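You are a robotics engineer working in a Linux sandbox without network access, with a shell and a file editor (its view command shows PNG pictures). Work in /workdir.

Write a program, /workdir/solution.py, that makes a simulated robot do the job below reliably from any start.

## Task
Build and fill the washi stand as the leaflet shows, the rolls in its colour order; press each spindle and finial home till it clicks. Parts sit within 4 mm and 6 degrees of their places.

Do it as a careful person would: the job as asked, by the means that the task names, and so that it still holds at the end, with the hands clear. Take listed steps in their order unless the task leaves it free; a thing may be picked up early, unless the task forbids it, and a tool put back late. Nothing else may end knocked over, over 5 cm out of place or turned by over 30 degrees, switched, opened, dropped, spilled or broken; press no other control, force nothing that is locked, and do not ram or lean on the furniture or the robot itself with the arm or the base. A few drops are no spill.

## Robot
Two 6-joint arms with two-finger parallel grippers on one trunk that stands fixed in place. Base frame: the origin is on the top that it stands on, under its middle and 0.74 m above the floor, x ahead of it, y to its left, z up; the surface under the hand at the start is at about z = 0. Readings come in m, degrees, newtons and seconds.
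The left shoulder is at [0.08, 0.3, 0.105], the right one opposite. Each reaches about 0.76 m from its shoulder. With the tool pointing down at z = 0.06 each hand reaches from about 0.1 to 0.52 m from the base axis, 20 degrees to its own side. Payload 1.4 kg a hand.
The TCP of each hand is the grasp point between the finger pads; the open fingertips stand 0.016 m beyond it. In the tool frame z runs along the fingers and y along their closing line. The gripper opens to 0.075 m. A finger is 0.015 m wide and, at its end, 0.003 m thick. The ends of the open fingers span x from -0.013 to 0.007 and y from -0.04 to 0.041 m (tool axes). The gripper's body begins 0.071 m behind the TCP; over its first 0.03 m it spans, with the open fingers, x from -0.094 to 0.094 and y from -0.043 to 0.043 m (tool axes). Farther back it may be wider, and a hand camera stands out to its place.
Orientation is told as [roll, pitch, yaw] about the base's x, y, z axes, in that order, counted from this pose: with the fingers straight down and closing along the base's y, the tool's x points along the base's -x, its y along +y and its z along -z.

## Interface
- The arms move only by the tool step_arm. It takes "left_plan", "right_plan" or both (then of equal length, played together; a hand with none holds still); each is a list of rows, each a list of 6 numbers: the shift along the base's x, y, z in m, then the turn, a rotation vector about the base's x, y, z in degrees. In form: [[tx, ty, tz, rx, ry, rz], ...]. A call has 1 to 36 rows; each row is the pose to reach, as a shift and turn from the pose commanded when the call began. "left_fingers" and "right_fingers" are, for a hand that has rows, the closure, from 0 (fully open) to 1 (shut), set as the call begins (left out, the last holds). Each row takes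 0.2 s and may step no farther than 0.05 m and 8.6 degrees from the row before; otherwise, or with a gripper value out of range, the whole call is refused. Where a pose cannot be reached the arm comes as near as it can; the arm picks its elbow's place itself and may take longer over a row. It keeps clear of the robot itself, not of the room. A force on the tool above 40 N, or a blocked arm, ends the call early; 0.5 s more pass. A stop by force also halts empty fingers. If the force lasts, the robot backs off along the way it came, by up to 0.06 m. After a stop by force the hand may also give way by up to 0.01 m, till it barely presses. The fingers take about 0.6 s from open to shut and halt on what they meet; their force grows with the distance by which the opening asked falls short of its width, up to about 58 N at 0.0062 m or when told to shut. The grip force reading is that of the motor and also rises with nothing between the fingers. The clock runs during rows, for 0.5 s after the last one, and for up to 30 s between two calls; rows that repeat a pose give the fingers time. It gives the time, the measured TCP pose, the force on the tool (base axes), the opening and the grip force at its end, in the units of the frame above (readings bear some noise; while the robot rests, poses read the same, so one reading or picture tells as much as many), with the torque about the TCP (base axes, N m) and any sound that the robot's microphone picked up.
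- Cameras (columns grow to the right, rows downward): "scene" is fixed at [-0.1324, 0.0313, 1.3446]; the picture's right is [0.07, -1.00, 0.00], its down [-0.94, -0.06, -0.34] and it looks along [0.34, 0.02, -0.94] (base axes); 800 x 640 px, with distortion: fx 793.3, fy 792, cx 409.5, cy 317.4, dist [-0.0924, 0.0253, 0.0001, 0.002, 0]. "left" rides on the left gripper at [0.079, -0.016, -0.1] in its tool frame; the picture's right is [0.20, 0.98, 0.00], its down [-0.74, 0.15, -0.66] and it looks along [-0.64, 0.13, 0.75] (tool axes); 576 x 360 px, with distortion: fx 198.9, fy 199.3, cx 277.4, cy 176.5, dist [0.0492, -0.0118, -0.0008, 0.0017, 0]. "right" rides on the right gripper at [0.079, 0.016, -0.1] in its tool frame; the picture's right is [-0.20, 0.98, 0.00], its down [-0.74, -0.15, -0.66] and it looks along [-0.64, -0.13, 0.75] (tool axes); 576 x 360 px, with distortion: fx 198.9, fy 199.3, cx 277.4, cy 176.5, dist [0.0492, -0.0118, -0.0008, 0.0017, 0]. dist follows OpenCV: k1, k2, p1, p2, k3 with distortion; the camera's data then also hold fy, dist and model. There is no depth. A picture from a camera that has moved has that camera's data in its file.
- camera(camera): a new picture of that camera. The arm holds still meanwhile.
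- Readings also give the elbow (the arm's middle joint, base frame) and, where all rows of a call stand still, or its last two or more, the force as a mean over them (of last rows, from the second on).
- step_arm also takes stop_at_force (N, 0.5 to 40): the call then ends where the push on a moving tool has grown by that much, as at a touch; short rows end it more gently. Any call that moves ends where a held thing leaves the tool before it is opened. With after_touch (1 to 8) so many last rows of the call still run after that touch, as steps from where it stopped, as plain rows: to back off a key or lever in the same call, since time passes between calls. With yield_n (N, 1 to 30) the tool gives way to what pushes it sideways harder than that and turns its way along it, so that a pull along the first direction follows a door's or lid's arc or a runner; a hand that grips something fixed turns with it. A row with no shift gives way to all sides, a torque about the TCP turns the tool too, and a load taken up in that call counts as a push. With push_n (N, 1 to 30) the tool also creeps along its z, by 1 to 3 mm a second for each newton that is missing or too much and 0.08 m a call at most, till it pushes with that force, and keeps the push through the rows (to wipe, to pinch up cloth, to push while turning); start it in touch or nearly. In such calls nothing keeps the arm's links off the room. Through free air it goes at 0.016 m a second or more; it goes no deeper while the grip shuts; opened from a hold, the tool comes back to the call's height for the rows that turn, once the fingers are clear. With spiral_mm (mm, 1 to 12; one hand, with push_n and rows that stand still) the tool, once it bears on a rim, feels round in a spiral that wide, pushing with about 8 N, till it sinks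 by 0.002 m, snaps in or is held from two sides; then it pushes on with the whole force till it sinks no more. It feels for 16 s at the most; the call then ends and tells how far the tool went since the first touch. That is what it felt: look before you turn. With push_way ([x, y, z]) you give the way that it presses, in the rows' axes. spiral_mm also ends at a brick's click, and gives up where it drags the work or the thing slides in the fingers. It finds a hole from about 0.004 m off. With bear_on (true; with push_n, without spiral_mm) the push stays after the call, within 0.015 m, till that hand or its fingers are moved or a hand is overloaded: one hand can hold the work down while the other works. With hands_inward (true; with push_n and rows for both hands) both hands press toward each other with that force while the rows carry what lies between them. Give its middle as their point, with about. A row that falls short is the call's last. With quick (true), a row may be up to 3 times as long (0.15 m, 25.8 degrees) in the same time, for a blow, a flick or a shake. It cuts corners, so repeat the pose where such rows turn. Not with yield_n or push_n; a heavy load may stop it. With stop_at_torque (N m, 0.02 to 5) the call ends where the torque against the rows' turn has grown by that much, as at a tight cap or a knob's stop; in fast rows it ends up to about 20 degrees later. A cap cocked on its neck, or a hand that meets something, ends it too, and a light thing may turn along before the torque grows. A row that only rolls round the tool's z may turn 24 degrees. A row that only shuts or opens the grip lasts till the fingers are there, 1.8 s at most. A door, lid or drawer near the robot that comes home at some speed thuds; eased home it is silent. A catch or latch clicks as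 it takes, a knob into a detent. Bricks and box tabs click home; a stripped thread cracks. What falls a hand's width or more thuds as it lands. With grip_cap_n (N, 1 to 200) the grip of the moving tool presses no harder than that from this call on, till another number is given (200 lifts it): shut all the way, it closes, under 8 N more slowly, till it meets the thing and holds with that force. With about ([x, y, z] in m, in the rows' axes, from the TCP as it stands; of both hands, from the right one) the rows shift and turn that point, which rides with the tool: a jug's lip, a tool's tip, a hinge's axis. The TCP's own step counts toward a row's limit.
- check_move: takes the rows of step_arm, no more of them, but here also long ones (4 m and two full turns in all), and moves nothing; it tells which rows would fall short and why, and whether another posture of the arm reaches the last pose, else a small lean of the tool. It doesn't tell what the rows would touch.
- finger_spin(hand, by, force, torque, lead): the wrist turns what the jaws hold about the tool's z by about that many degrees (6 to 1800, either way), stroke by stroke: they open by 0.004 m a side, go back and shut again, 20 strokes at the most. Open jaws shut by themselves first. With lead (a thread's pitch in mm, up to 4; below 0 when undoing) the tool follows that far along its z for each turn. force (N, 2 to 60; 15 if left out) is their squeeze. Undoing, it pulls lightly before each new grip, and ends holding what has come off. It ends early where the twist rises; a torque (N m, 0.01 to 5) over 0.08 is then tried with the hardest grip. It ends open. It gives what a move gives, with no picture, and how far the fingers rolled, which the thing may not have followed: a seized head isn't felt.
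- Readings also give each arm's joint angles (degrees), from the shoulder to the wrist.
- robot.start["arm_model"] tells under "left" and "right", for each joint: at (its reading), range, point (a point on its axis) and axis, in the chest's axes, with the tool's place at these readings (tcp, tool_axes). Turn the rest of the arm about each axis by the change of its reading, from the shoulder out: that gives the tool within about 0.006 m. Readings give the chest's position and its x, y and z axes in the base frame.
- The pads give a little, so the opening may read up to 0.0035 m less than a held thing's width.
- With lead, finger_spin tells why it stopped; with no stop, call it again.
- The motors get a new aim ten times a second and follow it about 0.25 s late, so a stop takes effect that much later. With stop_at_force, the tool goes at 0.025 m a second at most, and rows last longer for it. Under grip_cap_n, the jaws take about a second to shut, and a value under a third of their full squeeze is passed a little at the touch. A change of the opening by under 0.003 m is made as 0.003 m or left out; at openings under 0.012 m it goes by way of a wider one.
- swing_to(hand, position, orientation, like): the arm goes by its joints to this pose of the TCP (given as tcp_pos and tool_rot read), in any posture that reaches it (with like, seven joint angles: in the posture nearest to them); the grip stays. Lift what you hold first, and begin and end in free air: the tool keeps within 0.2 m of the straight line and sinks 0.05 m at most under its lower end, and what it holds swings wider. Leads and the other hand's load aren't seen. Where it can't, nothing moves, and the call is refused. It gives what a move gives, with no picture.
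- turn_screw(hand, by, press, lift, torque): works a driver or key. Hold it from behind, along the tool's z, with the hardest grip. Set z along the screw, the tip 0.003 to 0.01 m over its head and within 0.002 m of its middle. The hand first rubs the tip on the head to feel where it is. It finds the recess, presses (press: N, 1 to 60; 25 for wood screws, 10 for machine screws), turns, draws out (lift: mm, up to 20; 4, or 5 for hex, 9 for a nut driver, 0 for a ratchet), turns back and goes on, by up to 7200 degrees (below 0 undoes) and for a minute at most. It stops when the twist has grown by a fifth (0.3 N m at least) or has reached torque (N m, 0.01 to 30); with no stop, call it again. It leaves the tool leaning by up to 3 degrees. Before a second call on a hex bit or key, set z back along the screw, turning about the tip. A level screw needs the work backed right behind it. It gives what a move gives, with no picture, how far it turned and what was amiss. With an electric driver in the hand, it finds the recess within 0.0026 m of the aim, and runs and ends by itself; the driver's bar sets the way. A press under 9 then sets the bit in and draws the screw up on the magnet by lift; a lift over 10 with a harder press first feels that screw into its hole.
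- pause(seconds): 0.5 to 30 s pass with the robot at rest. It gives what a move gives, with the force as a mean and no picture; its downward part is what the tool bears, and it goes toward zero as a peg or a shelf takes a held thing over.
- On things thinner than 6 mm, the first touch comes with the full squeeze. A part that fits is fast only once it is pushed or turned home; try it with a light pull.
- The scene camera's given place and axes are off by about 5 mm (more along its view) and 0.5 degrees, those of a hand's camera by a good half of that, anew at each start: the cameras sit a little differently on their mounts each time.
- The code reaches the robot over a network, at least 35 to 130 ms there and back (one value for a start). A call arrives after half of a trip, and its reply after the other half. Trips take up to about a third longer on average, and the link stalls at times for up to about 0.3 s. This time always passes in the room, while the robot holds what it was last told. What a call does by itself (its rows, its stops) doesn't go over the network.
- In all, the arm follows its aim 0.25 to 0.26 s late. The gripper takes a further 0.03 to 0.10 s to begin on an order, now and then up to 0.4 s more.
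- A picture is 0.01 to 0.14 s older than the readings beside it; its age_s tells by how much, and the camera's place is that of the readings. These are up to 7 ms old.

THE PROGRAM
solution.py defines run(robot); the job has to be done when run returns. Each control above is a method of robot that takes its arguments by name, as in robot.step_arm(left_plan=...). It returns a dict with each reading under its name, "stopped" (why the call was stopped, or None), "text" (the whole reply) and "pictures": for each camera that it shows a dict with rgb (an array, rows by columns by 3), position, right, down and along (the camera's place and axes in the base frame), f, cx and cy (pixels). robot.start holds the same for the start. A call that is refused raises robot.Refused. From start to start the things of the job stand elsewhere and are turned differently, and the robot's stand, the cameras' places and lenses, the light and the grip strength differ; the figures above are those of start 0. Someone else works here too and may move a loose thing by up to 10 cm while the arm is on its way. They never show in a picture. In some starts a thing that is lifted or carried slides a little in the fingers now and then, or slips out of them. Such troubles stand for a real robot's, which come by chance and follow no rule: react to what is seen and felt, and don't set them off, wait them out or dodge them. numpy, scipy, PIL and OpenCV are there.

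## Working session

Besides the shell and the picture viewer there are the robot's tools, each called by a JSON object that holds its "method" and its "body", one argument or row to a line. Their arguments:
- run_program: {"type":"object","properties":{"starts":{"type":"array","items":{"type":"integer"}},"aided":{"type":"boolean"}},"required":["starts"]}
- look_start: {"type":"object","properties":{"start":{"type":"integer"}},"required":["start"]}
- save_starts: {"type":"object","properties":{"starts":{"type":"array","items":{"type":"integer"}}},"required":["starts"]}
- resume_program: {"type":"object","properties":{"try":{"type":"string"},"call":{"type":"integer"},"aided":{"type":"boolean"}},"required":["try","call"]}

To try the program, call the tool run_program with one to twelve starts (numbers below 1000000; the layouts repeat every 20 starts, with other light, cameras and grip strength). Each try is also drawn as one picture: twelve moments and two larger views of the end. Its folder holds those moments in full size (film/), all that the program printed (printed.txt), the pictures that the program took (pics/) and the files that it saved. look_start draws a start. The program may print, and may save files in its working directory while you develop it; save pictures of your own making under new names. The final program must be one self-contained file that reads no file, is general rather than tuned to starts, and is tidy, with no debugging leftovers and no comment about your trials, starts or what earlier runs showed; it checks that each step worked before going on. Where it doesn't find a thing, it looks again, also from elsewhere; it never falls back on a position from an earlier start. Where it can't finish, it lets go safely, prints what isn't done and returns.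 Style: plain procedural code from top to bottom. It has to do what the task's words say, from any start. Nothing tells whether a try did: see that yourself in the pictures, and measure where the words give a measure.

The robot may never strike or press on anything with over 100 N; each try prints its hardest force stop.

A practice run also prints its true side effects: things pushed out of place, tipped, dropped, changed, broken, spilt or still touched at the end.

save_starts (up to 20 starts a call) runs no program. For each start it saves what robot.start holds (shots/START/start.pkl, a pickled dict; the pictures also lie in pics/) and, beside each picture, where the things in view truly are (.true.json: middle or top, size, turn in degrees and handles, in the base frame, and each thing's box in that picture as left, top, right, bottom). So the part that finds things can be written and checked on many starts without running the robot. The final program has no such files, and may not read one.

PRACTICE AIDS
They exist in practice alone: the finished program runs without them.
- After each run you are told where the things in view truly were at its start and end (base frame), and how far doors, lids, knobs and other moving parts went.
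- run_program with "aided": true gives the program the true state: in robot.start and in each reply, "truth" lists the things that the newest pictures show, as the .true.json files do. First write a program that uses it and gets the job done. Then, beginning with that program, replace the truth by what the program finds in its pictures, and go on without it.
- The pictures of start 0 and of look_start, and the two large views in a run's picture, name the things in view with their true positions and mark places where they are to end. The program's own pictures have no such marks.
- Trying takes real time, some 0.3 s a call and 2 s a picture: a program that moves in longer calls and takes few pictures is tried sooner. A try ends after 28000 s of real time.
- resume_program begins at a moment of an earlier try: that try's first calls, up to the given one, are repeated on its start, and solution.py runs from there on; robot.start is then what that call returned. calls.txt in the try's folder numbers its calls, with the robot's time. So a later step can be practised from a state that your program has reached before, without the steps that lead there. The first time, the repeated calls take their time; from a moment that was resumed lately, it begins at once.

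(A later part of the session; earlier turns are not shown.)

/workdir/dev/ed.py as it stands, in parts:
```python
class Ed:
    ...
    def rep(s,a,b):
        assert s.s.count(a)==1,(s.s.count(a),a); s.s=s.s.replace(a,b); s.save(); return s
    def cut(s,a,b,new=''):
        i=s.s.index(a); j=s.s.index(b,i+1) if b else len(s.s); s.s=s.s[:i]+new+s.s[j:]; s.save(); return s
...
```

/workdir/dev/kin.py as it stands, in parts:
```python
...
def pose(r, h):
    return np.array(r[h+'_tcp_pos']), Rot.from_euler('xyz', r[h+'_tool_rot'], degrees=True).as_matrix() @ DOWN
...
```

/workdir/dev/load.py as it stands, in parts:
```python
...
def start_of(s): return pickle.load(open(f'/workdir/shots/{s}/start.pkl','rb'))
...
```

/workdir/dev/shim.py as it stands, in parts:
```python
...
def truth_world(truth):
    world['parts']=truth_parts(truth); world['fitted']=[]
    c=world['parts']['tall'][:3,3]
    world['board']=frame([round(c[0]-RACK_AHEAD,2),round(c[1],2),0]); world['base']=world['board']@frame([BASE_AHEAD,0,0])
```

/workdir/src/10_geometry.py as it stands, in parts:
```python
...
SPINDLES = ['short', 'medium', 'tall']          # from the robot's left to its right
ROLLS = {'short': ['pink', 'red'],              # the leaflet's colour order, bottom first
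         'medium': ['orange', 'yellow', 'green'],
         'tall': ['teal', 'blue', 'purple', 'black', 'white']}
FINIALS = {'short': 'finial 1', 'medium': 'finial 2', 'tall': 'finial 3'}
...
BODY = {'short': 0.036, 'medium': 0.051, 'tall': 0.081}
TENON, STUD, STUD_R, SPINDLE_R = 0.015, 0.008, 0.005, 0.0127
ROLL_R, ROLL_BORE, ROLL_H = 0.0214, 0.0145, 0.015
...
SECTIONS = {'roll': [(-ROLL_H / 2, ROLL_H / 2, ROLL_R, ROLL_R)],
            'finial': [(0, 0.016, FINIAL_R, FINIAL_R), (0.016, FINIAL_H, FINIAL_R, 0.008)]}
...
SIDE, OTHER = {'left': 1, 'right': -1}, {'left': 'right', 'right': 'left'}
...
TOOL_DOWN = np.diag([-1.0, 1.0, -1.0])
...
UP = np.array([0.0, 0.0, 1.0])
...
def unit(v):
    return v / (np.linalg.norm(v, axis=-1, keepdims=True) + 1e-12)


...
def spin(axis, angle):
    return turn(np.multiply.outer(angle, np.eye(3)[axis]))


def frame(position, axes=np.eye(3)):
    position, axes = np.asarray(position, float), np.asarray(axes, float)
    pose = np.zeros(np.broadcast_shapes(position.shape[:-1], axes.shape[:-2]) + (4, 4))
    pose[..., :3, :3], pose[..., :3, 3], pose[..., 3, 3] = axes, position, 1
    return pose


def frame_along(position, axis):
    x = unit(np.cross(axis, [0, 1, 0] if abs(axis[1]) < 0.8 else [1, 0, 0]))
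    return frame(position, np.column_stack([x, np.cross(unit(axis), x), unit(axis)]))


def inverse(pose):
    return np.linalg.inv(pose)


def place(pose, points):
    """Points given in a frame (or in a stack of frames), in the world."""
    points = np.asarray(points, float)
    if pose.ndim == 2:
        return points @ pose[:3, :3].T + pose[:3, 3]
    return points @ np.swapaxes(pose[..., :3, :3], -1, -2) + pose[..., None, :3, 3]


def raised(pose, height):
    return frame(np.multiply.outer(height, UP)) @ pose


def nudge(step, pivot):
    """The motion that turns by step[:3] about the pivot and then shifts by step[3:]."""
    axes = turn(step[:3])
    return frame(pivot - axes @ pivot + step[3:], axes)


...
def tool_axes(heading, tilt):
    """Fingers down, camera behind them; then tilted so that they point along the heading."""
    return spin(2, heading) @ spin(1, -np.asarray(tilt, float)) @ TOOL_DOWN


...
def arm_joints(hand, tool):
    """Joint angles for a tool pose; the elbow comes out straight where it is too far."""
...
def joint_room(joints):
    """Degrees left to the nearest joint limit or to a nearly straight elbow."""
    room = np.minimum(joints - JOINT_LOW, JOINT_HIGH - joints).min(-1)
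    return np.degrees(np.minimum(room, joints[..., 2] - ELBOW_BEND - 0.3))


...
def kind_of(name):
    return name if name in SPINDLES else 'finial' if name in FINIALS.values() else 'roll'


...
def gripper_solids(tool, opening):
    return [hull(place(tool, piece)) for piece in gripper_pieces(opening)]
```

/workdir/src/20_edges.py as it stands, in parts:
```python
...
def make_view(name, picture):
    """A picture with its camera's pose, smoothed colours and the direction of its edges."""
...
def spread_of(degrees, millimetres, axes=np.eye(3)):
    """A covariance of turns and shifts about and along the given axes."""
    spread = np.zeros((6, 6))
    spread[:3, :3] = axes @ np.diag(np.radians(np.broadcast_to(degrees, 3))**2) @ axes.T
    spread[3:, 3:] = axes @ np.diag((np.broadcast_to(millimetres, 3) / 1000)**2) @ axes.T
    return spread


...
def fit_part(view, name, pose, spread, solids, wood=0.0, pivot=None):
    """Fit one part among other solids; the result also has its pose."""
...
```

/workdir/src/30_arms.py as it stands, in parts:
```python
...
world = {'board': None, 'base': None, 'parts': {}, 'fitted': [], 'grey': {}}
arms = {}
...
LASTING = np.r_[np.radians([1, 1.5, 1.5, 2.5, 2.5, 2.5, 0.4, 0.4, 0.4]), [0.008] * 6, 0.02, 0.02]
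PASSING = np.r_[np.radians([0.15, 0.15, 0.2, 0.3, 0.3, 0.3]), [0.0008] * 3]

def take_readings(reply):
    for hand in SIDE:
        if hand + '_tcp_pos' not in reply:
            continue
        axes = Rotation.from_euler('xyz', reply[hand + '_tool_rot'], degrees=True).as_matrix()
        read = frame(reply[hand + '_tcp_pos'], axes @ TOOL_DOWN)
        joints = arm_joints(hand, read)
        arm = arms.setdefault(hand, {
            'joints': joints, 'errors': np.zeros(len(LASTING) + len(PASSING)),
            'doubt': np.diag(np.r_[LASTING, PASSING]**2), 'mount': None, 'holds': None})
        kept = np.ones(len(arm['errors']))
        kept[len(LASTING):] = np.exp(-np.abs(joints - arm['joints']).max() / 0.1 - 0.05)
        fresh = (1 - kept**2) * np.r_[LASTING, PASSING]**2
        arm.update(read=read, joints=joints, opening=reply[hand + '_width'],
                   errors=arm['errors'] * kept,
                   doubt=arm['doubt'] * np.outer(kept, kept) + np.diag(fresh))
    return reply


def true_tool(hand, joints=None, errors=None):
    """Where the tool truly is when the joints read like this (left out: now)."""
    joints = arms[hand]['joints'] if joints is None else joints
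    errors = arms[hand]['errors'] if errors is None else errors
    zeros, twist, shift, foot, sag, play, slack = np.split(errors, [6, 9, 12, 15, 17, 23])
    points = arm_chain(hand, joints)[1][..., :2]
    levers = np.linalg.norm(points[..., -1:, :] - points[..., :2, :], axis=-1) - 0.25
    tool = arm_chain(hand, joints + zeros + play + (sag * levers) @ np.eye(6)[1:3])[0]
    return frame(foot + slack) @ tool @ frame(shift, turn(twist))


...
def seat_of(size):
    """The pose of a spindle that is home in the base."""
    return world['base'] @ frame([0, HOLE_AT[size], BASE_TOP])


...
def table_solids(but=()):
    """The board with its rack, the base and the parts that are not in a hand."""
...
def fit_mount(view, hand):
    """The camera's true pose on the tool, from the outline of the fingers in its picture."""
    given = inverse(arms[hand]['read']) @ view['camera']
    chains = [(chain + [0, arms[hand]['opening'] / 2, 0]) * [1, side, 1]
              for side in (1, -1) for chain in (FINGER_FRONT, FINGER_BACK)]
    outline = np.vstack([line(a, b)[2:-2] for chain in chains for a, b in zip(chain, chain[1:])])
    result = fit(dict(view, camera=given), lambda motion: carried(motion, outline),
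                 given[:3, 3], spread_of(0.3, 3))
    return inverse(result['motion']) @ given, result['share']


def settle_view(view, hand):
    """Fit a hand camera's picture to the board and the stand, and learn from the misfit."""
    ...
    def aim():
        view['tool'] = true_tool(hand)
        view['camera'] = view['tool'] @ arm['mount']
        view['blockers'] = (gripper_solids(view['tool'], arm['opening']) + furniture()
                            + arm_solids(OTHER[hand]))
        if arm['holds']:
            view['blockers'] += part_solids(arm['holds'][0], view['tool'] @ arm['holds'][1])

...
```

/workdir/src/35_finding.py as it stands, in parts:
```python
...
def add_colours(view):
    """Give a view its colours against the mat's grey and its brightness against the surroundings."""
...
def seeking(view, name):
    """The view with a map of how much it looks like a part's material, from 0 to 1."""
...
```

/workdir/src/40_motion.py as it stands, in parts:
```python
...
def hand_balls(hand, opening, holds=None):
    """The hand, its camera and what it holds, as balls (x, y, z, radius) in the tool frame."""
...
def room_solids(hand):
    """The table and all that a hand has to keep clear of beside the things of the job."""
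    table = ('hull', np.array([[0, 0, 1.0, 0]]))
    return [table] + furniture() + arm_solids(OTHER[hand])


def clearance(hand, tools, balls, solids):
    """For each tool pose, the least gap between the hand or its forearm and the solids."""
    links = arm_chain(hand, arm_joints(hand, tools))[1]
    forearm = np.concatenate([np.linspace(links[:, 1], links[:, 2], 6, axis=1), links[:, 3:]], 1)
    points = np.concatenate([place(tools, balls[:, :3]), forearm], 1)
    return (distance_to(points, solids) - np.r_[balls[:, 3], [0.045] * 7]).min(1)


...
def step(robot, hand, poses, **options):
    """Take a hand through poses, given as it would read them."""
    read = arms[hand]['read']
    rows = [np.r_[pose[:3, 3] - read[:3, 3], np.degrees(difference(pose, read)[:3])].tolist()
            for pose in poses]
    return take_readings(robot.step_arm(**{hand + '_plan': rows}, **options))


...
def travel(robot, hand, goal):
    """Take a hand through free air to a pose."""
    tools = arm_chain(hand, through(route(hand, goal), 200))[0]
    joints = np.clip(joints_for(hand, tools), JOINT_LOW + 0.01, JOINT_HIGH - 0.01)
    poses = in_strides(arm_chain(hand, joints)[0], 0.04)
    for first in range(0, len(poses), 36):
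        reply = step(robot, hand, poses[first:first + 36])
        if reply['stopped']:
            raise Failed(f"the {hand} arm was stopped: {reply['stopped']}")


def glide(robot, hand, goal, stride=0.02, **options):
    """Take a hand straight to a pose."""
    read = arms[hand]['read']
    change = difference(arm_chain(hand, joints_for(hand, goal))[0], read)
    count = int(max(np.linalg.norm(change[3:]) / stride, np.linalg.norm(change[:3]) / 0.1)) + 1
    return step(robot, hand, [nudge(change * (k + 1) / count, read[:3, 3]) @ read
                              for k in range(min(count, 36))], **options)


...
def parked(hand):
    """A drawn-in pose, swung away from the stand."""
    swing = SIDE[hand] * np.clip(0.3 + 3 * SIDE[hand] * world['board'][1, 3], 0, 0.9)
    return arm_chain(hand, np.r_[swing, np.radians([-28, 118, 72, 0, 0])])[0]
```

```bash
cd /workdir && cat src/35_finding.py dev/load.py dev/rec.py dev/shim.py dev/ed.py dev/t3.py
```

```text
# ---------------------------------------------------------------- finding things

# Each material against the grey mat: log red/green, log blue/green, and how dark and how
# bright it may be beside its surroundings.
COLOURS = {'pink': (0.34, 0.16, 0.55, 2.0), 'red': (0.8, -0.06, 0.4, 1.2),
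           'orange': (0.45, -0.7, 0.45, 1.3), 'yellow': (0.1, -0.9, 0.55, 1.7),
           'green': (-0.42, -0.58, 0.3, 1.3), 'teal': (-0.82, 0.05, 0.3, 1.3),
           'blue': (-0.25, 0.58, 0.3, 1.3), 'purple': (0.34, 0.43, 0.3, 1.2),
           'black': (0.08, -0.1, 0.0, 0.42), 'white': (-0.02, 0.02, 1.3, 9.0),
           'finial': (0.25, -0.19, 0.25, 0.7), 'spindle': (0.22, -0.28, 0.45, 1.6)}
PARTS = SPINDLES + [colour for size in SPINDLES for colour in ROLLS[size]] + list(FINIALS.values())
GRID = 0.002


def ground(points):
    """The height of the table, the mat, the rack or the base under points."""
    height = np.zeros(np.shape(points)[:-1])
    for pose, half, top in [(world['board'], BOARD_HALF, MAT_TOP), (world['base'], BASE_HALF, BASE_TOP),
                            (world['board'] @ frame([RACK_AHEAD, 0, 0]), RACK_HALF, RACK_TOP)]:
        inside = (np.abs(place(inverse(pose), points)[..., :2]) < half).all(-1)
        height = np.where(inside, top, height)
    return height


def add_colours(view):
    """Give a view its colours against the mat's grey and its brightness against the surroundings."""
    spots = np.mgrid[-0.145:0.145:25j, -0.325:0.325:50j, 0.008:0.008:1j].reshape(3, -1).T
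    spots = place(world['board'], spots)
    spots = spots[in_picture(view, spots) & ~hidden(spots, view['camera'][:3, 3],
                                                    view['blockers'] + table_solids()[1:], 0.004)]
    if len(spots) > 30:
        grey = np.median(sample(view['image'], project(view, spots)[None])[0], 0)
        world['grey'][view['name']] = grey / grey.mean()
    image = view['image'] / world['grey'].get(view['name'], world['grey']['scene'])
    image = np.where(view['image'].min(-1, keepdims=True) > 205, image.mean(-1, keepdims=True), image)
    logs, level = np.log(image + 15), image.mean(-1)
    floor = 0.35 * np.percentile(level, 65)
    around = np.exp(cv2.GaussianBlur(np.log(np.maximum(level, floor)), (0, 0), 25))
    view['colours'] = np.dstack([logs[..., 0] - logs[..., 1], logs[..., 2] - logs[..., 1],
                                 level / around, 0.035 + 2.5 / (level + 15)]).astype(np.float32)
    return view


def seeking(view, name):
    """The view with a map of how much it looks like a part's material, from 0 to 1."""
    material = 'spindle' if name in SPINDLES else name.split()[0]
    if material not in view:
        *hue, darkest, brightest = np.float32(COLOURS[material])
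        colours = view['colours']
        depth = np.clip(colours[..., :2] @ hue / np.dot(hue, hue), 0.65, 1.7)
        off_hue = np.linalg.norm(colours[..., :2] - depth[..., None] * hue, axis=-1)
        off_hue /= colours[..., 3] + 0.1 * depth * np.linalg.norm(hue)
        off_level = (colours[..., 2] - np.clip(colours[..., 2], darkest, brightest)) / 0.1
        view[material] = np.exp(-(off_hue**2 + off_level**2) / 2)
    return dict(with_wood(view, 0.2 * view[material]), alike=view[material])


def part_surface(name):
    """Points on a part where it has its own colour, and the normals there."""
    rings = []
    for z0, z1, r0, r1 in SECTIONS[kind_of(name)]:
        for share in np.linspace(0, 1, int((z1 - z0) / 0.005) + 3)[1:-1]:
            rings.append((z0 + share * (z1 - z0), r0 + share * (r1 - r0), z1 - z0, r0 - r1))
    if kind_of(name) == 'roll':
        rings += [(side * ROLL_H / 2, r, 0, side) for side in (1, -1) for r in (0.0178, 0.0188, 0.0198)]
    if kind_of(name) == 'finial':
        rings += [(FINIAL_H, 0.004, 0, 1), (0, 0.012, 0, -1)]
    points = [circle(z * UP, radius)[::3, 0] for z, radius, _, _ in rings]
    normals = [unit(out * unit(ring * [1, 1, 0]) + up * UP) for ring, (_, _, out, up) in zip(points, rings)]
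    return np.vstack(points), np.vstack(normals)


def colour_match(view, name, pose, solids):
    """How well the visible surface of a part in this pose has the part's colour."""
    points, normals = part_surface(name)
    points, eye = place(pose, points), view['camera'][:3, 3]
    facing = (normals @ pose[:3, :3].T * unit(eye - points)).sum(1) > 0.3
    points = points[facing & in_picture(view, points)]
    points = points[~hidden(points, eye, part_solids(name, pose) + solids, -0.0003)
                    & ~hidden(points, eye, view['blockers'], 0.002)]
    return sample(view['alike'], project(view, points[None])).mean() if len(points) > 8 else 0.0


def resting_poses(name, odd):
    """How a part can rest with its middle over the origin: as it usually does, or otherwise."""
    sections = SECTIONS[kind_of(name)]
    low, high, radius = sections[0][0], sections[-1][1], max(section[2] for section in sections)
    centred = frame(-UP * (low + high) / 2)
    standing = [frame(UP * (high - low) / 2, spin(0, flip)) @ centred for flip in (0, np.pi)]
    lying = [frame(UP * radius, spin(2, heading) @ spin(1, np.pi / 2)) @ centred
             for heading in np.radians(np.arange(0, 360, 15))]
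    if name in SPINDLES:
        return standing if odd else lying
    if kind_of(name) == 'roll':
        return lying[:12] if odd else standing[:1]
    return standing[1:] + lying[::2] if odd else standing[:1]


def seeds(view, name, centre, reach, solids, odd):
    """Poses around a centre where a part's footprint covers its colour best."""
    points, normals = part_surface(name)
    poses = resting_poses(name, odd)
    low = np.maximum(centre[:2] - reach, [-0.04, world['board'][1, 3] - 0.56]) - 0.04
    high = np.minimum(centre[:2] + reach, world['board'][:2, 3] + [0.34, 0.56]) + 0.04
    grid = np.moveaxis(np.mgrid[low[0]:high[0]:GRID, low[1]:high[1]:GRID, 0:1][..., 0], 0, -1)
    grid[..., 2] = ground(grid)
    height = np.mean([place(pose, points)[normals @ pose[2, :3] > 0.4, 2].mean() for pose in poses])
    tops = grid + height * UP
    alike = sample(view['alike'], project(view, tops)) * in_picture(view, tops)
    lit = alike > 0.05
    alike[lit] *= ~hidden(tops[lit], view['camera'][:3, 3], view['blockers'] + solids, 0.001)
    responses = []
    for pose in poses:
        cells = np.round(place(pose, points)[normals @ pose[2, :3] > 0.4, :2] / GRID).astype(int) + 35
        footprint = np.zeros((71, 71), np.float32)
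        np.add.at(footprint, tuple(cells.T), 1 / len(cells))
        responses.append(cv2.filter2D(alike, -1, cv2.GaussianBlur(footprint, (0, 0), 0.8)
                                      - 0.8 * cv2.GaussianBlur(footprint, (0, 0), 7)))
    best = np.max(responses, 0) * (np.linalg.norm(grid[..., :2] - centre[:2], axis=-1) < reach)
    peaks = np.argwhere((best == cv2.dilate(best, np.ones((11, 11)))) & (best > max(0.08, 0.5 * best.max())))
    peaks = sorted(map(tuple, peaks), key=lambda peak: -best[peak])[:6]
    order = [np.argsort([-response[peak] for response in responses]) for peak in peaks]
    return [frame(grid[peak]) @ poses[k] for peak, ranks in zip(peaks, order)
            for k in ranks[:6 if odd else 1]]


def turned_over(name, pose):
    """The pose with a part's ends swapped and its thick middle left in place."""
    middle = BODY[name] / 2 if name in SPINDLES else 0
    return pose @ frame(UP * middle, spin(0, np.pi)) @ frame(-UP * middle)


def on_a_step(name, pose):
    """The pose itself or, across a step in the ground, lying level on it and leaning on it."""
    foot = middle_of(name, pose) * [1, 1, 0]
    rim = circle(0 * UP, SECTIONS[kind_of(name)][0][2])[:, 0]
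    heights, under = ground(foot + rim), ground(foot)
    if np.ptp(heights) == 0 or name in SPINDLES or pose[2, 2] < 0.9:
        return [pose]
    uphill = unit((heights - heights.mean()) @ rim)
    slope = min(np.ptp(heights) / (np.ptp((rim @ uphill)[heights < heights.max()]) + 1e-6), 0.4)
    leaning = nudge(np.r_[np.cross(uphill, UP) * np.arcsin(slope), UP * slope * (rim @ uphill).max()],
                    foot + heights.min() * UP)
    return [raised(pose, heights.max() - under), raised(pose, heights.min() - under),
            leaning @ raised(pose, heights.min() - under)]


def fit_resting(view, name, pose, solids):
    """Fit a part that rests near this pose; the result's score tells how surely it is there."""
    tilt, height = (4, 1.2) if 0.9 < pose[2, 2] < 0.999 else (0.7, 0.5)
    wood = 0.5 if kind_of(name) == 'finial' or (name in SPINDLES and pose[2, 2] < 0.9) else 0
    result = fit_part(view, name, pose, spread_of([tilt, tilt, 8], [4, 4, height]), solids, wood)
    colour = colour_match(view, name, result['pose'], solids)
    points = part_surface(name)[0]
    points = place(result['pose'], points[np.hypot(*points.T[:2]) > 0.01])
    sure = (result['merit'] > 0.4 and colour > 0.35 and result['merit'] + colour > 1.05
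            and distance_to(points, solids).min() > -0.004)
    usual = 1 if points[:, 2].min() < RACK_TOP - 0.003 or name == 'tall' else 0.8
    return dict(result, colour=colour,
                score=sure * usual * (result['merit'] - 0.3) * colour * result['count'])


def find_part(view, name, centre, reach, odd=False):
    """The best fit of a part within reach of a centre."""
    view, solids = seeking(view, name), table_solids(but=[name])
    poses = seeds(view, name, centre, reach, solids, odd)
    if name in SPINDLES:
        holes = [world['board'] @ frame([RACK_AHEAD, y, RACK_TOP])
                 for y in ([-0.075, 0, 0.075] if odd else [0] if name == 'tall' else [])]
        poses += [turned_over(name, pose) for pose in poses if not odd]
        poses += [hole for hole in holes if np.linalg.norm(hole[:2, 3] - centre[:2]) < reach]
    fits = [fit_resting(view, name, start, solids) for pose in poses for start in on_a_step(name, pose)]
    return max(fits, key=lambda result: result['score'], default={'score': 0})


def spot_parts(view, names, centre, reach, odd=False):
    """Search a picture for parts and note those that it shows, the surest first."""
    fits = {name: find_part(view, name, centre, reach, odd) for name in names}
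    found = []
    while fits:
        name = max(fits, key=lambda name: fits[name]['score'])
        best = fits.pop(name)
        if best['score'] < 5:
            break
        world['parts'][name] = best['pose']
        found.append(name)
        for other, result in fits.items():
            if result['score'] and np.linalg.norm(middle_of(other, result['pose'])
                                                  - middle_of(name, best['pose'])) < 0.08:
                fits[other] = find_part(view, other, centre, reach, odd)
    return found


def find_board(view):
    """Place the board and the base by the scene camera's picture, and true up that camera."""
    outline = board_outline(np.eye(4))[::8]
    grain = cv2.GaussianBlur(view['grain'], (0, 0), 3)
    best = -1
    for yaw in np.radians(np.arange(-12, 13, 3)):
        for x in np.arange(0.24, 0.46, 0.01):
            edges = carried(frame([x, 0, 0], spin(2, yaw)), outline)
            wanted = grain_wanted(*as_seen(view, edges)[1:]).ravel()
            shifts = np.outer(np.arange(-0.25, 0.25, 0.01), [0, 1, 0])
            merit = sample(grain, project(view, edges[:, 0] + shifts[:, None])).reshape(50, -1) @ wanted
            if merit.max() > best:
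                best, board = merit.max(), frame(shifts[merit.argmax()] + [x, 0, 0], spin(2, yaw))
    world['board'], world['base'] = board, board @ frame([BASE_AHEAD, 0, 0])
    edges = visible_edges(view, np.vstack([board_outline(board), base_outline(world['base'])]),
                          table_solids())
    flat = fit(view, lambda motion: carried(motion, edges), board[:3, 3],
               spread_of([0.001, 0.001, 2], [8, 8, 0.001]))
    world['board'], world['base'] = flat['motion'] @ world['board'], flat['motion'] @ world['base']
    edges = carried(flat['motion'], edges)
    full = fit(view, lambda motion: carried(motion, edges), board[:3, 3], spread_of(0.5, [3, 3, 10]))
    view['camera'] = world['scene camera'] = inverse(full['motion']) @ view['camera']
    return full['share'] > 0.5


def stand_outline(eye):
    """The edges of the base and of the spindles that are home in it."""
    return np.vstack([base_outline(world['base'])] + [part_outline(size, world['parts'][size], eye)
                                                      for size in SPINDLES if size in world['fitted']])


def refit_base(view, degrees, millimetres):
    """Shift the base, with all that is on it, to where a picture shows it."""
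    edges = visible_edges(view, stand_outline(view['camera'][:3, 3]), table_solids())
    result = fit(view, lambda motion: carried(motion, edges), world['base'][:3, 3],
                 spread_of([0.001, 0.001, degrees], [millimetres, millimetres, 0.001]))
    if result['share'] < 0.5:
        return False
    world['base'] = result['motion'] @ world['base']
    for name in world['fitted']:
        world['parts'][name] = result['motion'] @ world['parts'][name]
    return True


import pickle,time,sys,glob,json
for f in sorted(glob.glob('/workdir/src/[0-9]*.py')): exec(compile(open(f).read(),f,'exec'))
np.set_printoptions(precision=3,suppress=True,linewidth=160)
def start_of(s): return pickle.load(open(f'/workdir/shots/{s}/start.pkl','rb'))
def grid(ims,n):
    ims=list(ims)
    while len(ims)%n: ims.append(ims[0]*0)
    return np.vstack([np.hstack(ims[i:i+n]) for i in range(0,len(ims),n)])[:,:,::-1]
exec(open('/workdir/dev/rec.py').read())
np.set_printoptions(precision=2)
def log_of(run):
    out=[]
    with open(glob.glob(f'/workdir/runs/{run}*/log.pkl')[0],'rb') as f:
        while True:
            try: out.append(pickle.load(f))
            except EOFError: return out
exec(open('/workdir/dev/shim.py').read())

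import pickle, time, copy
np.set_printoptions(precision=1,suppress=True,linewidth=160)
class Rec:
    """records every reply so that a run can be replayed offline"""
    def __init__(s,robot):
        s.r=robot; s.start=robot.start; s.Refused=robot.Refused; s.f=open('log.pkl','wb'); s.n=0; pickle.dump(('start',{},robot.start),s.f)
    def __getattr__(s,name):
        def call(**kw):
            r=getattr(s.r,name)(**kw); s.n+=1; pickle.dump((name,kw,r),s.f); s.f.flush(); s.last=r
            if 'truth' in r and r['truth']: s.truth=r['truth']
            return r
        return call
def overlay(view,edges,scale=2,colour=(255,0,255),im=None):
    if im is None: im=cv2.resize(np.clip(view['image'],0,255).astype(np.uint8),None,fx=scale,fy=scale,interpolation=cv2.INTER_CUBIC)
    for u,v in project(view,edges[:,0]): cv2.circle(im,(int(round((u+.5)*scale-.5)),int(round((v+.5)*scale-.5))),1 if scale>2 else 0,colour,-1)
    return im

def truth_things(truth):
    return truth['things'] if isinstance(truth,dict) else truth
def truth_parts(truth):
    parts={}; k=0
    for t in truth_things(truth):
        c=np.array(t['centre'],float); n=t['name'].split()[0]
        if 'roll' in t['name']: parts[n]=frame(c)
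        elif 'finial' in t['name']:
            k+=1; parts[f'finial {k}']=frame(c-[0,0,FINIAL_H/2])
        elif 'spindle' in t['name']:
            a=np.radians(t['yaw']-90); ax=UP if t['tilt']<45 else np.array([np.cos(a),np.sin(a),0])
            parts[n]=frame_along(c-ax*(BODY[n]+STUD-TENON)/2,ax)
    return parts
BOARDS=[(.37,.05),(.32,0),(.37,.05),(.37,-.05),(.37,-.05),(.37,-.05),(.32,-.05),(.32,0),(.32,-.1),(.37,.15),(.32,0),(.37,-.15),(.37,-.05),(.32,-.05),(.37,0),(.37,.15),(.32,-.1),(.37,-.1),(.37,.05),(.37,-.15)]
def truth_world(truth):
    world['parts']=truth_parts(truth); world['fitted']=[]
    c=world['parts']['tall'][:3,3]
    world['board']=frame([round(c[0]-RACK_AHEAD,2),round(c[1],2),0]); world['base']=world['board']@frame([BASE_AHEAD,0,0])
class Ed:
    def __init__(s,p): s.p='/workdir/src/'+p; s.s=open(s.p).read()
    def rep(s,a,b):
        assert s.s.count(a)==1,(s.s.count(a),a); s.s=s.s.replace(a,b); s.save(); return s
    def cut(s,a,b,new=''):
        i=s.s.index(a); j=s.s.index(b,i+1) if b else len(s.s); s.s=s.s[:i]+new+s.s[j:]; s.save(); return s
    def save(s): open(s.p,'w').write(s.s)
exec(open('/workdir/dev/load.py').read())
def check(s,v,T):
    TP=truth_parts(T); world.update(parts={},fitted=[],grey={}); t=time.time()
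    world['board']=frame([0.37,0,0]); v['blockers']=arm_solids('left')+arm_solids('right')
    ok=find_board(v); v['blockers']+=furniture(); add_colours(v)
    TB=frame([*BOARDS[s%20],0]); W=TB@inverse(world['board'])
    out=f"{s} {ok} board {((world['board'][:2,3]-TB[:2,3])*1000).round()}"
    found=spot_parts(v,PARTS,world['board'][:3,3],0.7)
    for n in found:
        cands=[k for k in TP if k==n or ('finial' in k and 'finial' in n)]
        P=W@world['parts'][n]; e=min([np.linalg.norm(middle_of(n,P)-middle_of(k,TP[k])) for k in cands]+[9])*1000
        if e>4: r=fit_resting(seeking(v,n),n,world['parts'][n],table_solids([n])); out+=f" | {n} err {e:.0f} m {r['merit']:.2f} col {r['colour']:.2f} n {r['count']}"
    vis=lambda k: np.mean(~hidden(place(inverse(W)@TP[k],part_surface(k)[0]),v['camera'][:3,3],v['blockers'],0.002))
    miss=[(k,round(float(vis(k)),1)) for k in TP if vis(k)>0.3 and min([np.linalg.norm(middle_of(n,W@world['parts'][n])-middle_of(k,TP[k])) for n in found if kind_of(n)==kind_of(k)]+[9])>0.02]
    print(out,'found',len(found),'missed',miss,f'{time.time()-t:.0f}s',flush=True)
for s in map(int,sys.argv[1:]):
    st=start_of(s); T=json.load(open(f'/workdir/shots/{s}/pics/000_scene.true.json')); arms.clear(); take_readings(st)
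    check(s,make_view('scene',st['pictures']['scene']),T)
```

View /workdir/start0/pics/000_scene.png

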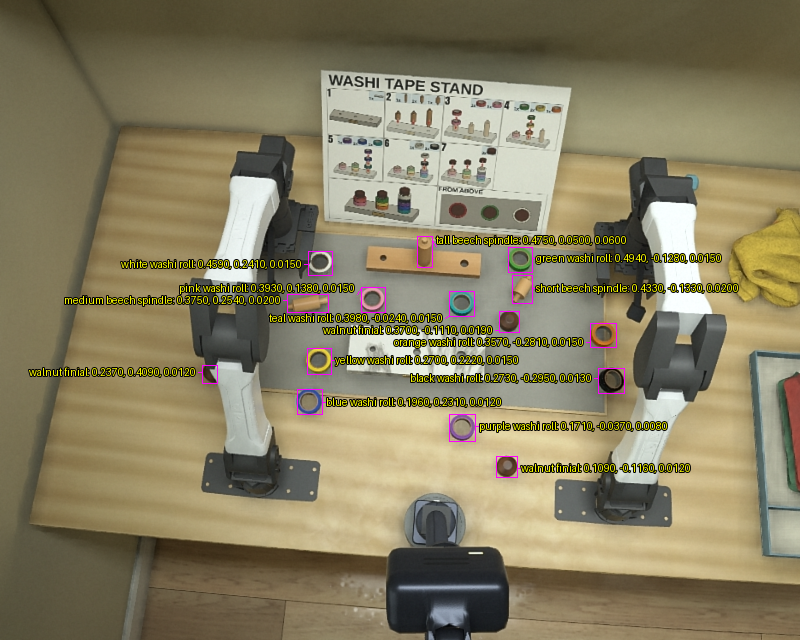

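```bash
cd /workdir && cat dev/x1.py dev/x2.py dev/t2.py; ls runs; python3 -c "
import json;print(json.dumps(json.load(open('shots/0/pics/000_scene.true.json')))[:2500])"
```

```text
import pickle
np.set_printoptions(precision=1,suppress=True,linewidth=160)
LOG=[]
def show(tag,r,hand):
    T=true_tool(hand)
    print(tag,'t',r['t'],'pos',T[:3,3]*1000,'F',r[hand+'_wrist_force'],'w',r[hand+'_width'],r[hand+'_grasp_force'],r['stopped'],{k:v for k,v in r.items() if 'sound' in k})
def calib(robot,hand):
    v=make_view(robot.start['pictures'][hand]) 
    M=world['base'][:3,3]
    az=np.arctan2(M[1]-0.3*SIDE[hand],M[0]-0.06)
    for dx,dy,z,dh,tilt in [(0,0,0.16,0,25),(-0.02,0.06,0.10,35,10),(-0.02,-0.06,0.10,-35,30)]:
        travel(robot,hand,frame(M+[dx,dy,z],tool_axes(az+np.radians(dh),np.radians(tilt))))
        if arms[hand]['mount'] is None:
            arms[hand]['mount'],sh=fit_mount(make_view(robot.camera(camera=hand)['pictures'][hand]),hand); print('mount',sh)
        v=look(robot,hand); r=v['result']; print('look',r['count'],round(r['share'],2),np.degrees(r['step'][:3]),r['step'][3:]*1000)
def run(robot):
    take_readings(robot.start)
    world['board']=frame([0.37,0.05,0]); world['base']=frame([0.295,0.05,0])
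    world['parts']['tall']=frame([0.475,0.05,0.023])
    travel(robot,'right',parked('right'))
    h='left'
    calib(robot,h)
    set_fingers(robot,h,0.03)
    az=-0.8
    for head,tilt in [(az,0),(az,20),(az,40),(az+1.5,-30)]:
        G=frame([0.29,0.085,0.029+0.035],tool_axes(head,np.radians(tilt)))
        travel(robot,h,G)
        v=look(robot,h); r=v['result']; print('look',r['count'],round(r['share'],2),np.degrees(r['step'][:3]),r['step'][3:]*1000)
        for k in range(5):
            print('  off',difference(G,true_tool(h))[3:]*1000,np.degrees(difference(G,true_tool(h))[:3]))
            glide(robot,h,G)
        for k in range(7):
            r=step(robot,h,[raised(arms[h]['read'],-0.005)]); show(f'tilt {tilt} down',r,h)
        v=look(robot,h); r2=v['result']; print('look',r2['count'],round(r2['share'],2),np.degrees(r2['step'][:3]),r2['step'][3:]*1000); show('seen',r,h)
        r=step(robot,h,[raised(arms[h]['read'],0.04)]); show('up',r,h)
    print(r['text'])

def run(robot):
    robot=Rec(robot); take_readings(robot.start); truth_world(robot.start['truth'])
    rng=np.random.default_rng(0)
    for h in SIDE: travel(robot,h,parked(h))
    robot.camera(camera='scene')
    for h in SIDE:
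        robot.camera(camera=h)
        M=world['base'][:3,3]; foot=np.array([0.06,0.3*SIDE[h],0])
        az=np.arctan2(*(M-foot)[1::-1])
        def ok(G): return joint_room(arm_joints(h,G))>6 and clearance(h,G[None],hand_balls(h,0.075),table_solids()+room_solids(h))[0]>0.04
        goals=[]
        for z in (0.17,0.12,0.10,0.10):
            for _ in range(300):
                G=frame(M+[rng.uniform(-.05,.05),rng.uniform(-.1,.1),z],tool_axes(az+np.radians(rng.uniform(-50,50)),np.radians(rng.uniform(0,30))))
                if ok(G): goals.append(G); break
        names=sorted(world['parts'],key=lambda n:np.linalg.norm(world['parts'][n][:3,3]-foot))[:9]
        names=[n for n in names if n!='tall']
        for n in sorted(names,key=lambda n:np.arctan2(*(world['parts'][n][:3,3]-foot)[1::-1])*SIDE[h]):
            c=middle_of(n,world['parts'][n]); a=np.arctan2(*(c-foot)[1::-1])
            for _ in range(200):
                G=frame(c,tool_axes(a+np.radians(rng.uniform(-70,70)),np.radians(rng.uniform(0,30))))@frame([0,0,-0.08])
                if ok(G) and abs(G[1,3]-world['board'][1,3])<0.45: goals.append(G); break
        for G in goals:
            try: travel(robot,h,G)
            except Failed as e: print(e); continue
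            robot.camera(camera=h)
        travel(robot,h,parked(h))
    robot.camera(camera='scene')
exec(open('/workdir/dev/load.py').read())
def replay(run):
    L=log_of(run); arms.clear(); take_readings(L[0][2]); truth_world(L[0][2]['truth'])
    for n,k,r in L[1:]:
        if n!='camera': take_readings(r); continue
        yield k['camera'],r['pictures'][k['camera']]
if __name__=='__main__':
  for s in sys.argv[1:]:
    for cam,pic in replay(f'006_start{s}'):
        if cam=='scene': continue
        v=make_view(pic); a=arms[cam]
        if a['mount'] is None:
            a['mount'],sh=fit_mount(v,cam); print(s,cam,'mount',round(sh,2)); continue
        keep=copy.deepcopy(a)
        a['errors']*=0; a['doubt']=np.diag(np.r_[LASTING,PASSING]**2)
        t=time.time(); f=settle_view(dict(v),cam); t=time.time()-t
        a.update(keep)
        settle_view(v,cam); r=v['result']; d=difference(f['tool'],v['tool'])
        print(f" n {r['count']:4d} share {r['share']:.2f} step {np.degrees(np.linalg.norm(r['step'][:3])):.2f}d {np.linalg.norm(r['step'][3:])*1000:.1f}mm | fresh {f['result']['share']:.2f} diff {np.degrees(np.linalg.norm(d[:3])):.2f}d {np.linalg.norm(d[3:])*1000:.1f}mm {t:.2f}s")
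002_start17
003_start0
004_start4
005_start0
006_start20
006_start21
006_start27
006_start29
{"time_s": 0.0, "things": [{"name": "pink washi roll", "centre": [0.393, 0.138, 0.015], "size": [0.042, 0.042, 0.015], "yaw": 109.0, "tilt": 0, "foot_top_z": [0.007, 0.022], "box": [361, 287, 385, 312]}, {"name": "red washi roll", "centre": [0.471, 0.395, 0.013], "size": [0.042, 0.042, 0.015], "yaw": 11.0, "tilt": 16, "foot_top_z": [-0.001, 0.027]}, {"name": "orange washi roll", "centre": [0.357, -0.281, 0.015], "size": [0.042, 0.042, 0.015], "yaw": 11.0, "tilt": 0, "foot_top_z": [0.007, 0.022], "box": [590, 323, 616, 347]}, {"name": "yellow washi roll", "centre": [0.27, 0.222, 0.015], "size": [0.042, 0.042, 0.015], "yaw": 132.0, "tilt": 0, "foot_top_z": [0.007, 0.022], "box": [307, 348, 331, 374]}, {"name": "green washi roll", "centre": [0.494, -0.128, 0.015], "size": [0.042, 0.042, 0.015], "yaw": -5.0, "tilt": 0, "foot_top_z": [0.007, 0.022], "box": [508, 247, 532, 272]}, {"name": "teal washi roll", "centre": [0.398, -0.024, 0.015], "size": [0.042, 0.042, 0.015], "yaw": -98.0, "tilt": 0, "foot_top_z": [0.007, 0.022], "box": [449, 291, 474, 316]}, {"name": "blue washi roll", "centre": [0.196, 0.231, 0.012], "size": [0.042, 0.042, 0.015], "yaw": -16.0, "tilt": 12, "foot_top_z": [-0.001, 0.024], "box": [297, 389, 322, 414]}, {"name": "purple washi roll", "centre": [0.171, -0.037, 0.008], "size": [0.042, 0.042, 0.015], "yaw": -93.0, "tilt": 0, "foot_top_z": [0.0, 0.015], "box": [449, 414, 475, 441]}, {"name": "black washi roll", "centre": [0.273, -0.295, 0.013], "size": [0.042, 0.042, 0.015], "yaw": 31.0, "tilt": 17, "foot_top_z": [-0.002, 0.029], "box": [598, 368, 624, 393]}, {"name": "white washi roll", "centre": [0.459, 0.241, 0.015], "size": [0.042, 0.042, 0.015], "yaw": -8.0,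 "tilt": 0, "foot_top_z": [0.007, 0.022], "box": [308, 251, 332, 275]}, {"name": "short beech spindle", "centre": [0.433, -0.133, 0.02], "size": [0.026, 0.026, 0.059], "yaw": -89.0, "tilt": 90, "foot_top_z": [0.007, 0.033], "box": [512, 275, 532, 303]}, {"name": "walnut finial", "centre": [0.237, 0.409, 0.012], "size": [0.035, 0.033, 0.023], "yaw": -144.0, "tilt": 0, "foot_top_z": [0.0, 0.023], "box": [202, 365, 217, 383]}, {"name": "medium beech spindle", "centre": [0.375, 0.254, 0.02], "size": [0.026, 0.026, 0.074], "yaw": -164.0, "tilt": 90, "foot_top_z": [0.007, 0.033], "box": [287, 294, 328, 312]}, {"name": "walnut finial", "centre": [0.109, -0.116, 0.012], "size": [0.035, 0.033, 0.023], "yaw": 28.0, "tilt": 0, "foot_top_z": [0.0, 0.023], "box": [496, 456, 517, 477]}, {"name": 
```

```bash
cd /workdir && cat > /tmp/e.py <<'EOF'
exec(open('/workdir/dev/ed.py').read())
e=Ed('30_arms.py')
e.cut("def take_readings(reply):","def true_tool(",'''def note_pose(hand, read):
    """Take in the pose that a hand reads; what was known of its play fades as it moves."""
    joints, sizes = arm_joints(hand, read), np.r_[LASTING, PASSING]
    arm = arms.setdefault(hand, {'joints': joints, 'errors': 0 * sizes, 'doubt': np.diag(sizes**2),
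                                 'holds': None})
    kept = np.ones(len(sizes))
    kept[len(LASTING):] = np.exp(-np.abs(joints - arm['joints']).max() / 0.1 - 0.05)
    arm.update(read=read, joints=joints, errors=arm['errors'] * kept,
               doubt=arm['doubt'] * np.outer(kept, kept) + np.diag((1 - kept**2) * sizes**2))


def take_readings(reply):
    for hand in SIDE:
        if hand + '_tcp_pos' in reply:
            axes = Rotation.from_euler('xyz', reply[hand + '_tool_rot'], degrees=True).as_matrix()
            note_pose(hand, frame(reply[hand + '_tcp_pos'], axes @ TOOL_DOWN))
            arms[hand].update(opening=reply[hand + '_width'], force=np.array(reply[hand + '_wrist_force']))
    return reply


''')
e.rep('''    """The camera's true pose on the tool, from the outline of the fingers in its picture."""
    given = inverse(arms[hand]['read']) @ view['camera']
''','''    """Find the camera's true pose on the tool from the outline of the fingers in its picture."""
    given = inverse(arms[hand]['read']) @ view['camera']
''')
e.rep('''    return inverse(result['motion']) @ given, result['share']
''','''    arms[hand].update(given=given, mount=inverse(result['motion']) @ given)
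''')
e.rep('''        aim()
    return view

''','''        aim()
    return view


def look(robot, hand):
    """A picture from a hand's camera, with that camera's true pose."""
    view = make_view(hand, robot.camera(camera=hand)['pictures'][hand])
    note_pose(hand, view['camera'] @ inverse(arms[hand]['given']))
    return add_colours(settle_view(view, hand))

''')
e=Ed('40_motion.py')
e.rep('''    for first in range(0, len(poses), 36):
        reply = step(robot, hand, poses[first:first + 36])
''','''    for rows in np.array_split(np.concatenate([poses, poses[-1:]]), len(poses) // 36 + 1):
        reply = step(robot, hand, rows)
''')
e.rep('''    count = int(max(np.linalg.norm(change[3:]) / stride, np.linalg.norm(change[:3]) / 0.1)) + 1
    return step(robot, hand, [nudge(change * (k + 1) / count, read[:3, 3]) @ read
                              for k in range(min(count, 36))], **options)
''','''    count = int(max(np.linalg.norm(change[3:]) / stride, np.linalg.norm(change[:3]) / 0.1)) + 1
    shares = np.minimum(np.arange(1, min(count + 2, 37)) / count, 1)
    return step(robot, hand, [nudge(change * share, read[:3, 3]) @ read for share in shares], **options)
''')
EOF
python3 /tmp/e.py && cat > src/50_grips.py <<'EOF'
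# ---------------------------------------------------------------- choosing a grip

PINCH = np.array([-0.003, 0, 0.0117])           # the point of the tool that goes on a part's axis
TURNS = frame(np.zeros(3), spin(2, np.radians(np.arange(0, 360, 10))))
LEANS = np.radians(np.r_[-140:-90:10, -90:-60:10, -60:61:5, 70:141:10])
HOVER = 0.055


def width_of(name):
    return 2 * max(section[2] for section in SECTIONS[kind_of(name)])


def grips_on(name, leans, higher=0.0):
    """The tool's poses on a part, with the fingers leaning so far from the part's axis."""
    if name in SPINDLES:
        height = np.full(len(leans), 0.7 * BODY[name])
    else:
        tips = 0.0053 * np.cos(leans) + 0.0095 * np.abs(np.sin(leans))
        height = SECTIONS[kind_of(name)][0][0] + 0.0022 + higher + np.maximum(tips, 0.005)
    return frame(np.outer(height, UP), tool_axes(0, leans)) @ frame(-PINCH)


def best_turns(hand, pose, grips, opening, rise, solids):
    """For each grip on a part in this pose: the best tool pose round the part, and its merit.

    A merit near 1 is ample room for the joints and the hand, one below 0 is none.
    """
    tools = pose @ TURNS @ grips[:, None]
    room = np.minimum(joint_room(arm_joints(hand, tools)), joint_room(arm_joints(hand, raised(tools, rise))))
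    merit = np.where((room > 4) & (tools[..., 2, 2] < -0.45) & (np.abs(tools[..., 2, 1]) < 0.35),
                     np.minimum(room / 16, 1) + room / 400, -1)
    possible = merit > 0
    if possible.any():
        balls = hand_balls(hand, opening)
        balls[:, 3] += 0.04 * np.linalg.norm(balls[:, :3] * [1, 0, 1] - [0, 0, 0.017], axis=1)
        gap = clearance(hand, raised(tools[possible], 0.004), balls, solids)
        free = clearance(hand, tools[possible], balls, solids) > 0
        merit[possible] = np.where(free, np.minimum(merit[possible], gap / 0.005 + merit[possible] / 10), -1)
    merit -= 0.5 * np.abs(tools[..., 2, 1])
    best, rows = merit.argmax(1), np.arange(len(grips))
    return tools[rows, best], merit[rows, best]


def fit_in_hand(view, hand, degrees, millimetres):
    """Measure how the part sits between the fingers; tell whether it is seen there."""
    name, held = arms[hand]['holds']
    view = seeking(dict(view, blockers=gripper_solids(view['tool'], arms[hand]['opening'])), name)
    spread = spread_of([0.6, degrees, 0.6], [millimetres, 0.5, millimetres], view['tool'][:3, :3])
    result = fit_part(view, name, view['tool'] @ held, spread, table_solids(), 0, place(view['tool'], PINCH))
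    if result['share'] > 0.45:
        arms[hand]['holds'] = name, inverse(view['tool']) @ result['pose']
    return result


def centred(pose):
    """A part's pose in the tool frame once the closing fingers have squared it up."""
    return frame_along(pose[:3, 3] * [1, 0, 1], pose[:3, 2] * [1, 0, 1])


def tool_for(hand, pose, like):
    """The tool pose, near the given one, that brings the held part to this pose."""
    part = like @ arms[hand]['holds'][1]
    swing = np.cross(part[:3, 2], pose[:3, 2])
    swing = unit(swing) * np.arctan2(np.linalg.norm(swing), part[:3, 2] @ pose[:3, 2])
    return nudge(np.r_[swing, pose[:3, 3] - part[:3, 3]], part[:3, 3]) @ like


EOF
cat > dev/t5.py <<'EOF'
exec(open('/workdir/dev/load.py').read())
def target(name):
    for size in SPINDLES:
        if name==size: return seat_of(size), 0.03
        if name in ROLLS[size]:
            z=(ROLLS[size].index(name)+.5)*ROLL_H; return raised(seat_of(size),z), BODY[size]+STUD+0.02-z
        if name==FINIALS[size]: return raised(seat_of(size),BODY[size]),0.03
for s in map(int,sys.argv[1:]):
    st=start_of(s); T=json.load(open(f'/workdir/shots/{s}/pics/000_scene.true.json')); arms.clear(); take_readings(st); truth_world(T)
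    for h in SIDE: note_pose(h,parked(h))
    out=f'{s}:'; t=time.time()
    for name in PARTS:
        if name not in world['parts']: continue
        best=(-1,None,None); pk=-1
        for h in SIDE:
            G=grips_on(name,LEANS); sol=table_solids([name])+room_solids(h)
            a,ma=best_turns(h,world['parts'][name],G,width_of(name)+0.014,HOVER,sol); pk=max(pk,ma.max())
            P,rise=target(name)
            b,mb=best_turns(h,P,G,width_of(name)+0.012,rise,sol)
            m=np.minimum(ma,mb)-0.3*np.abs(LEANS-0.2)*(name not in SPINDLES[:2])
            if m.max()>best[0]: best=(m.max(),h,np.degrees(LEANS[m.argmax()]))
        if best[0]<0.8 or name in SPINDLES[:2]: out+=f' {name} {best[0]:.2f} {best[1] and best[1][0]} {best[2] and round(best[2])} (pick {pk:.1f})|'
        world['parts'][name]=target(name)[0]
    print(out,f'{time.time()-t:.0f}s')
EOF
python3 dev/t5.py $(seq 0 19)
```

```text
0: short 1.06 r -45 (pick 1.1)| medium 1.08 l 50 (pick 1.1)| 12s
1: short -1.00 None None (pick -1.0)| medium -1.00 None None (pick -1.0)| 13s
2: short 1.07 l 60 (pick 1.1)| medium 1.08 l -50 (pick 1.1)| 12s
3: short 1.07 l -55 (pick 1.1)| medium 0.70 l -55 (pick 1.1)| 12s
4: short -1.00 None None (pick 1.1)| medium 1.07 l -60 (pick 1.1)| 10s
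5: short 1.07 r -60 (pick 1.1)| medium 0.07 l -55 (pick 0.6)| 12s
6: short -1.00 None None (pick -1.0)| medium 1.08 l -50 (pick 1.1)| 11s
7: short 1.09 l -50 (pick 1.1)| medium 0.96 l 60 (pick 1.1)| purple 0.62 r -10 (pick 0.8)| 13s
8: short 1.07 l -50 (pick 1.1)| medium -1.00 None None (pick -1.0)| 12s
9: short -1.00 None None (pick -1.0)| medium 1.08 l -50 (pick 1.1)| 11s
10: short -1.00 None None (pick 1.1)| medium 0.59 l -50 (pick 1.1)| 12s
11: short 1.08 r -50 (pick 1.1)| medium 1.06 l -50 (pick 1.1)| 10s
12: short 0.98 l 60 (pick 1.1)| medium -1.00 None None (pick -1.0)| 11s
13: short 0.30 l -55 (pick 1.1)| medium -1.00 None None (pick -1.0)| blue 0.34 l -30 (pick 1.0)| 12s
14: short 1.06 l -45 (pick 1.1)| medium 0.47 r 60 (pick 1.0)| 11s
15: short -1.00 None None (pick -1.0)| medium 1.08 l -50 (pick 1.1)| 10s
16: short -1.00 None None (pick -1.0)| medium 1.07 l 50 (pick 1.1)| 12s
17: short 1.04 l 55 (pick 1.0)| medium 0.88 r 60 (pick 1.1)| 11s
18: short -1.00 None None (pick -1.0)| medium 1.03 l -55 (pick 1.1)| 11s
19: short -1.00 None None (pick -1.0)| medium -1.00 None None (pick -1.0)| pink 0.44 r 20 (pick 1.0)| 9s
```

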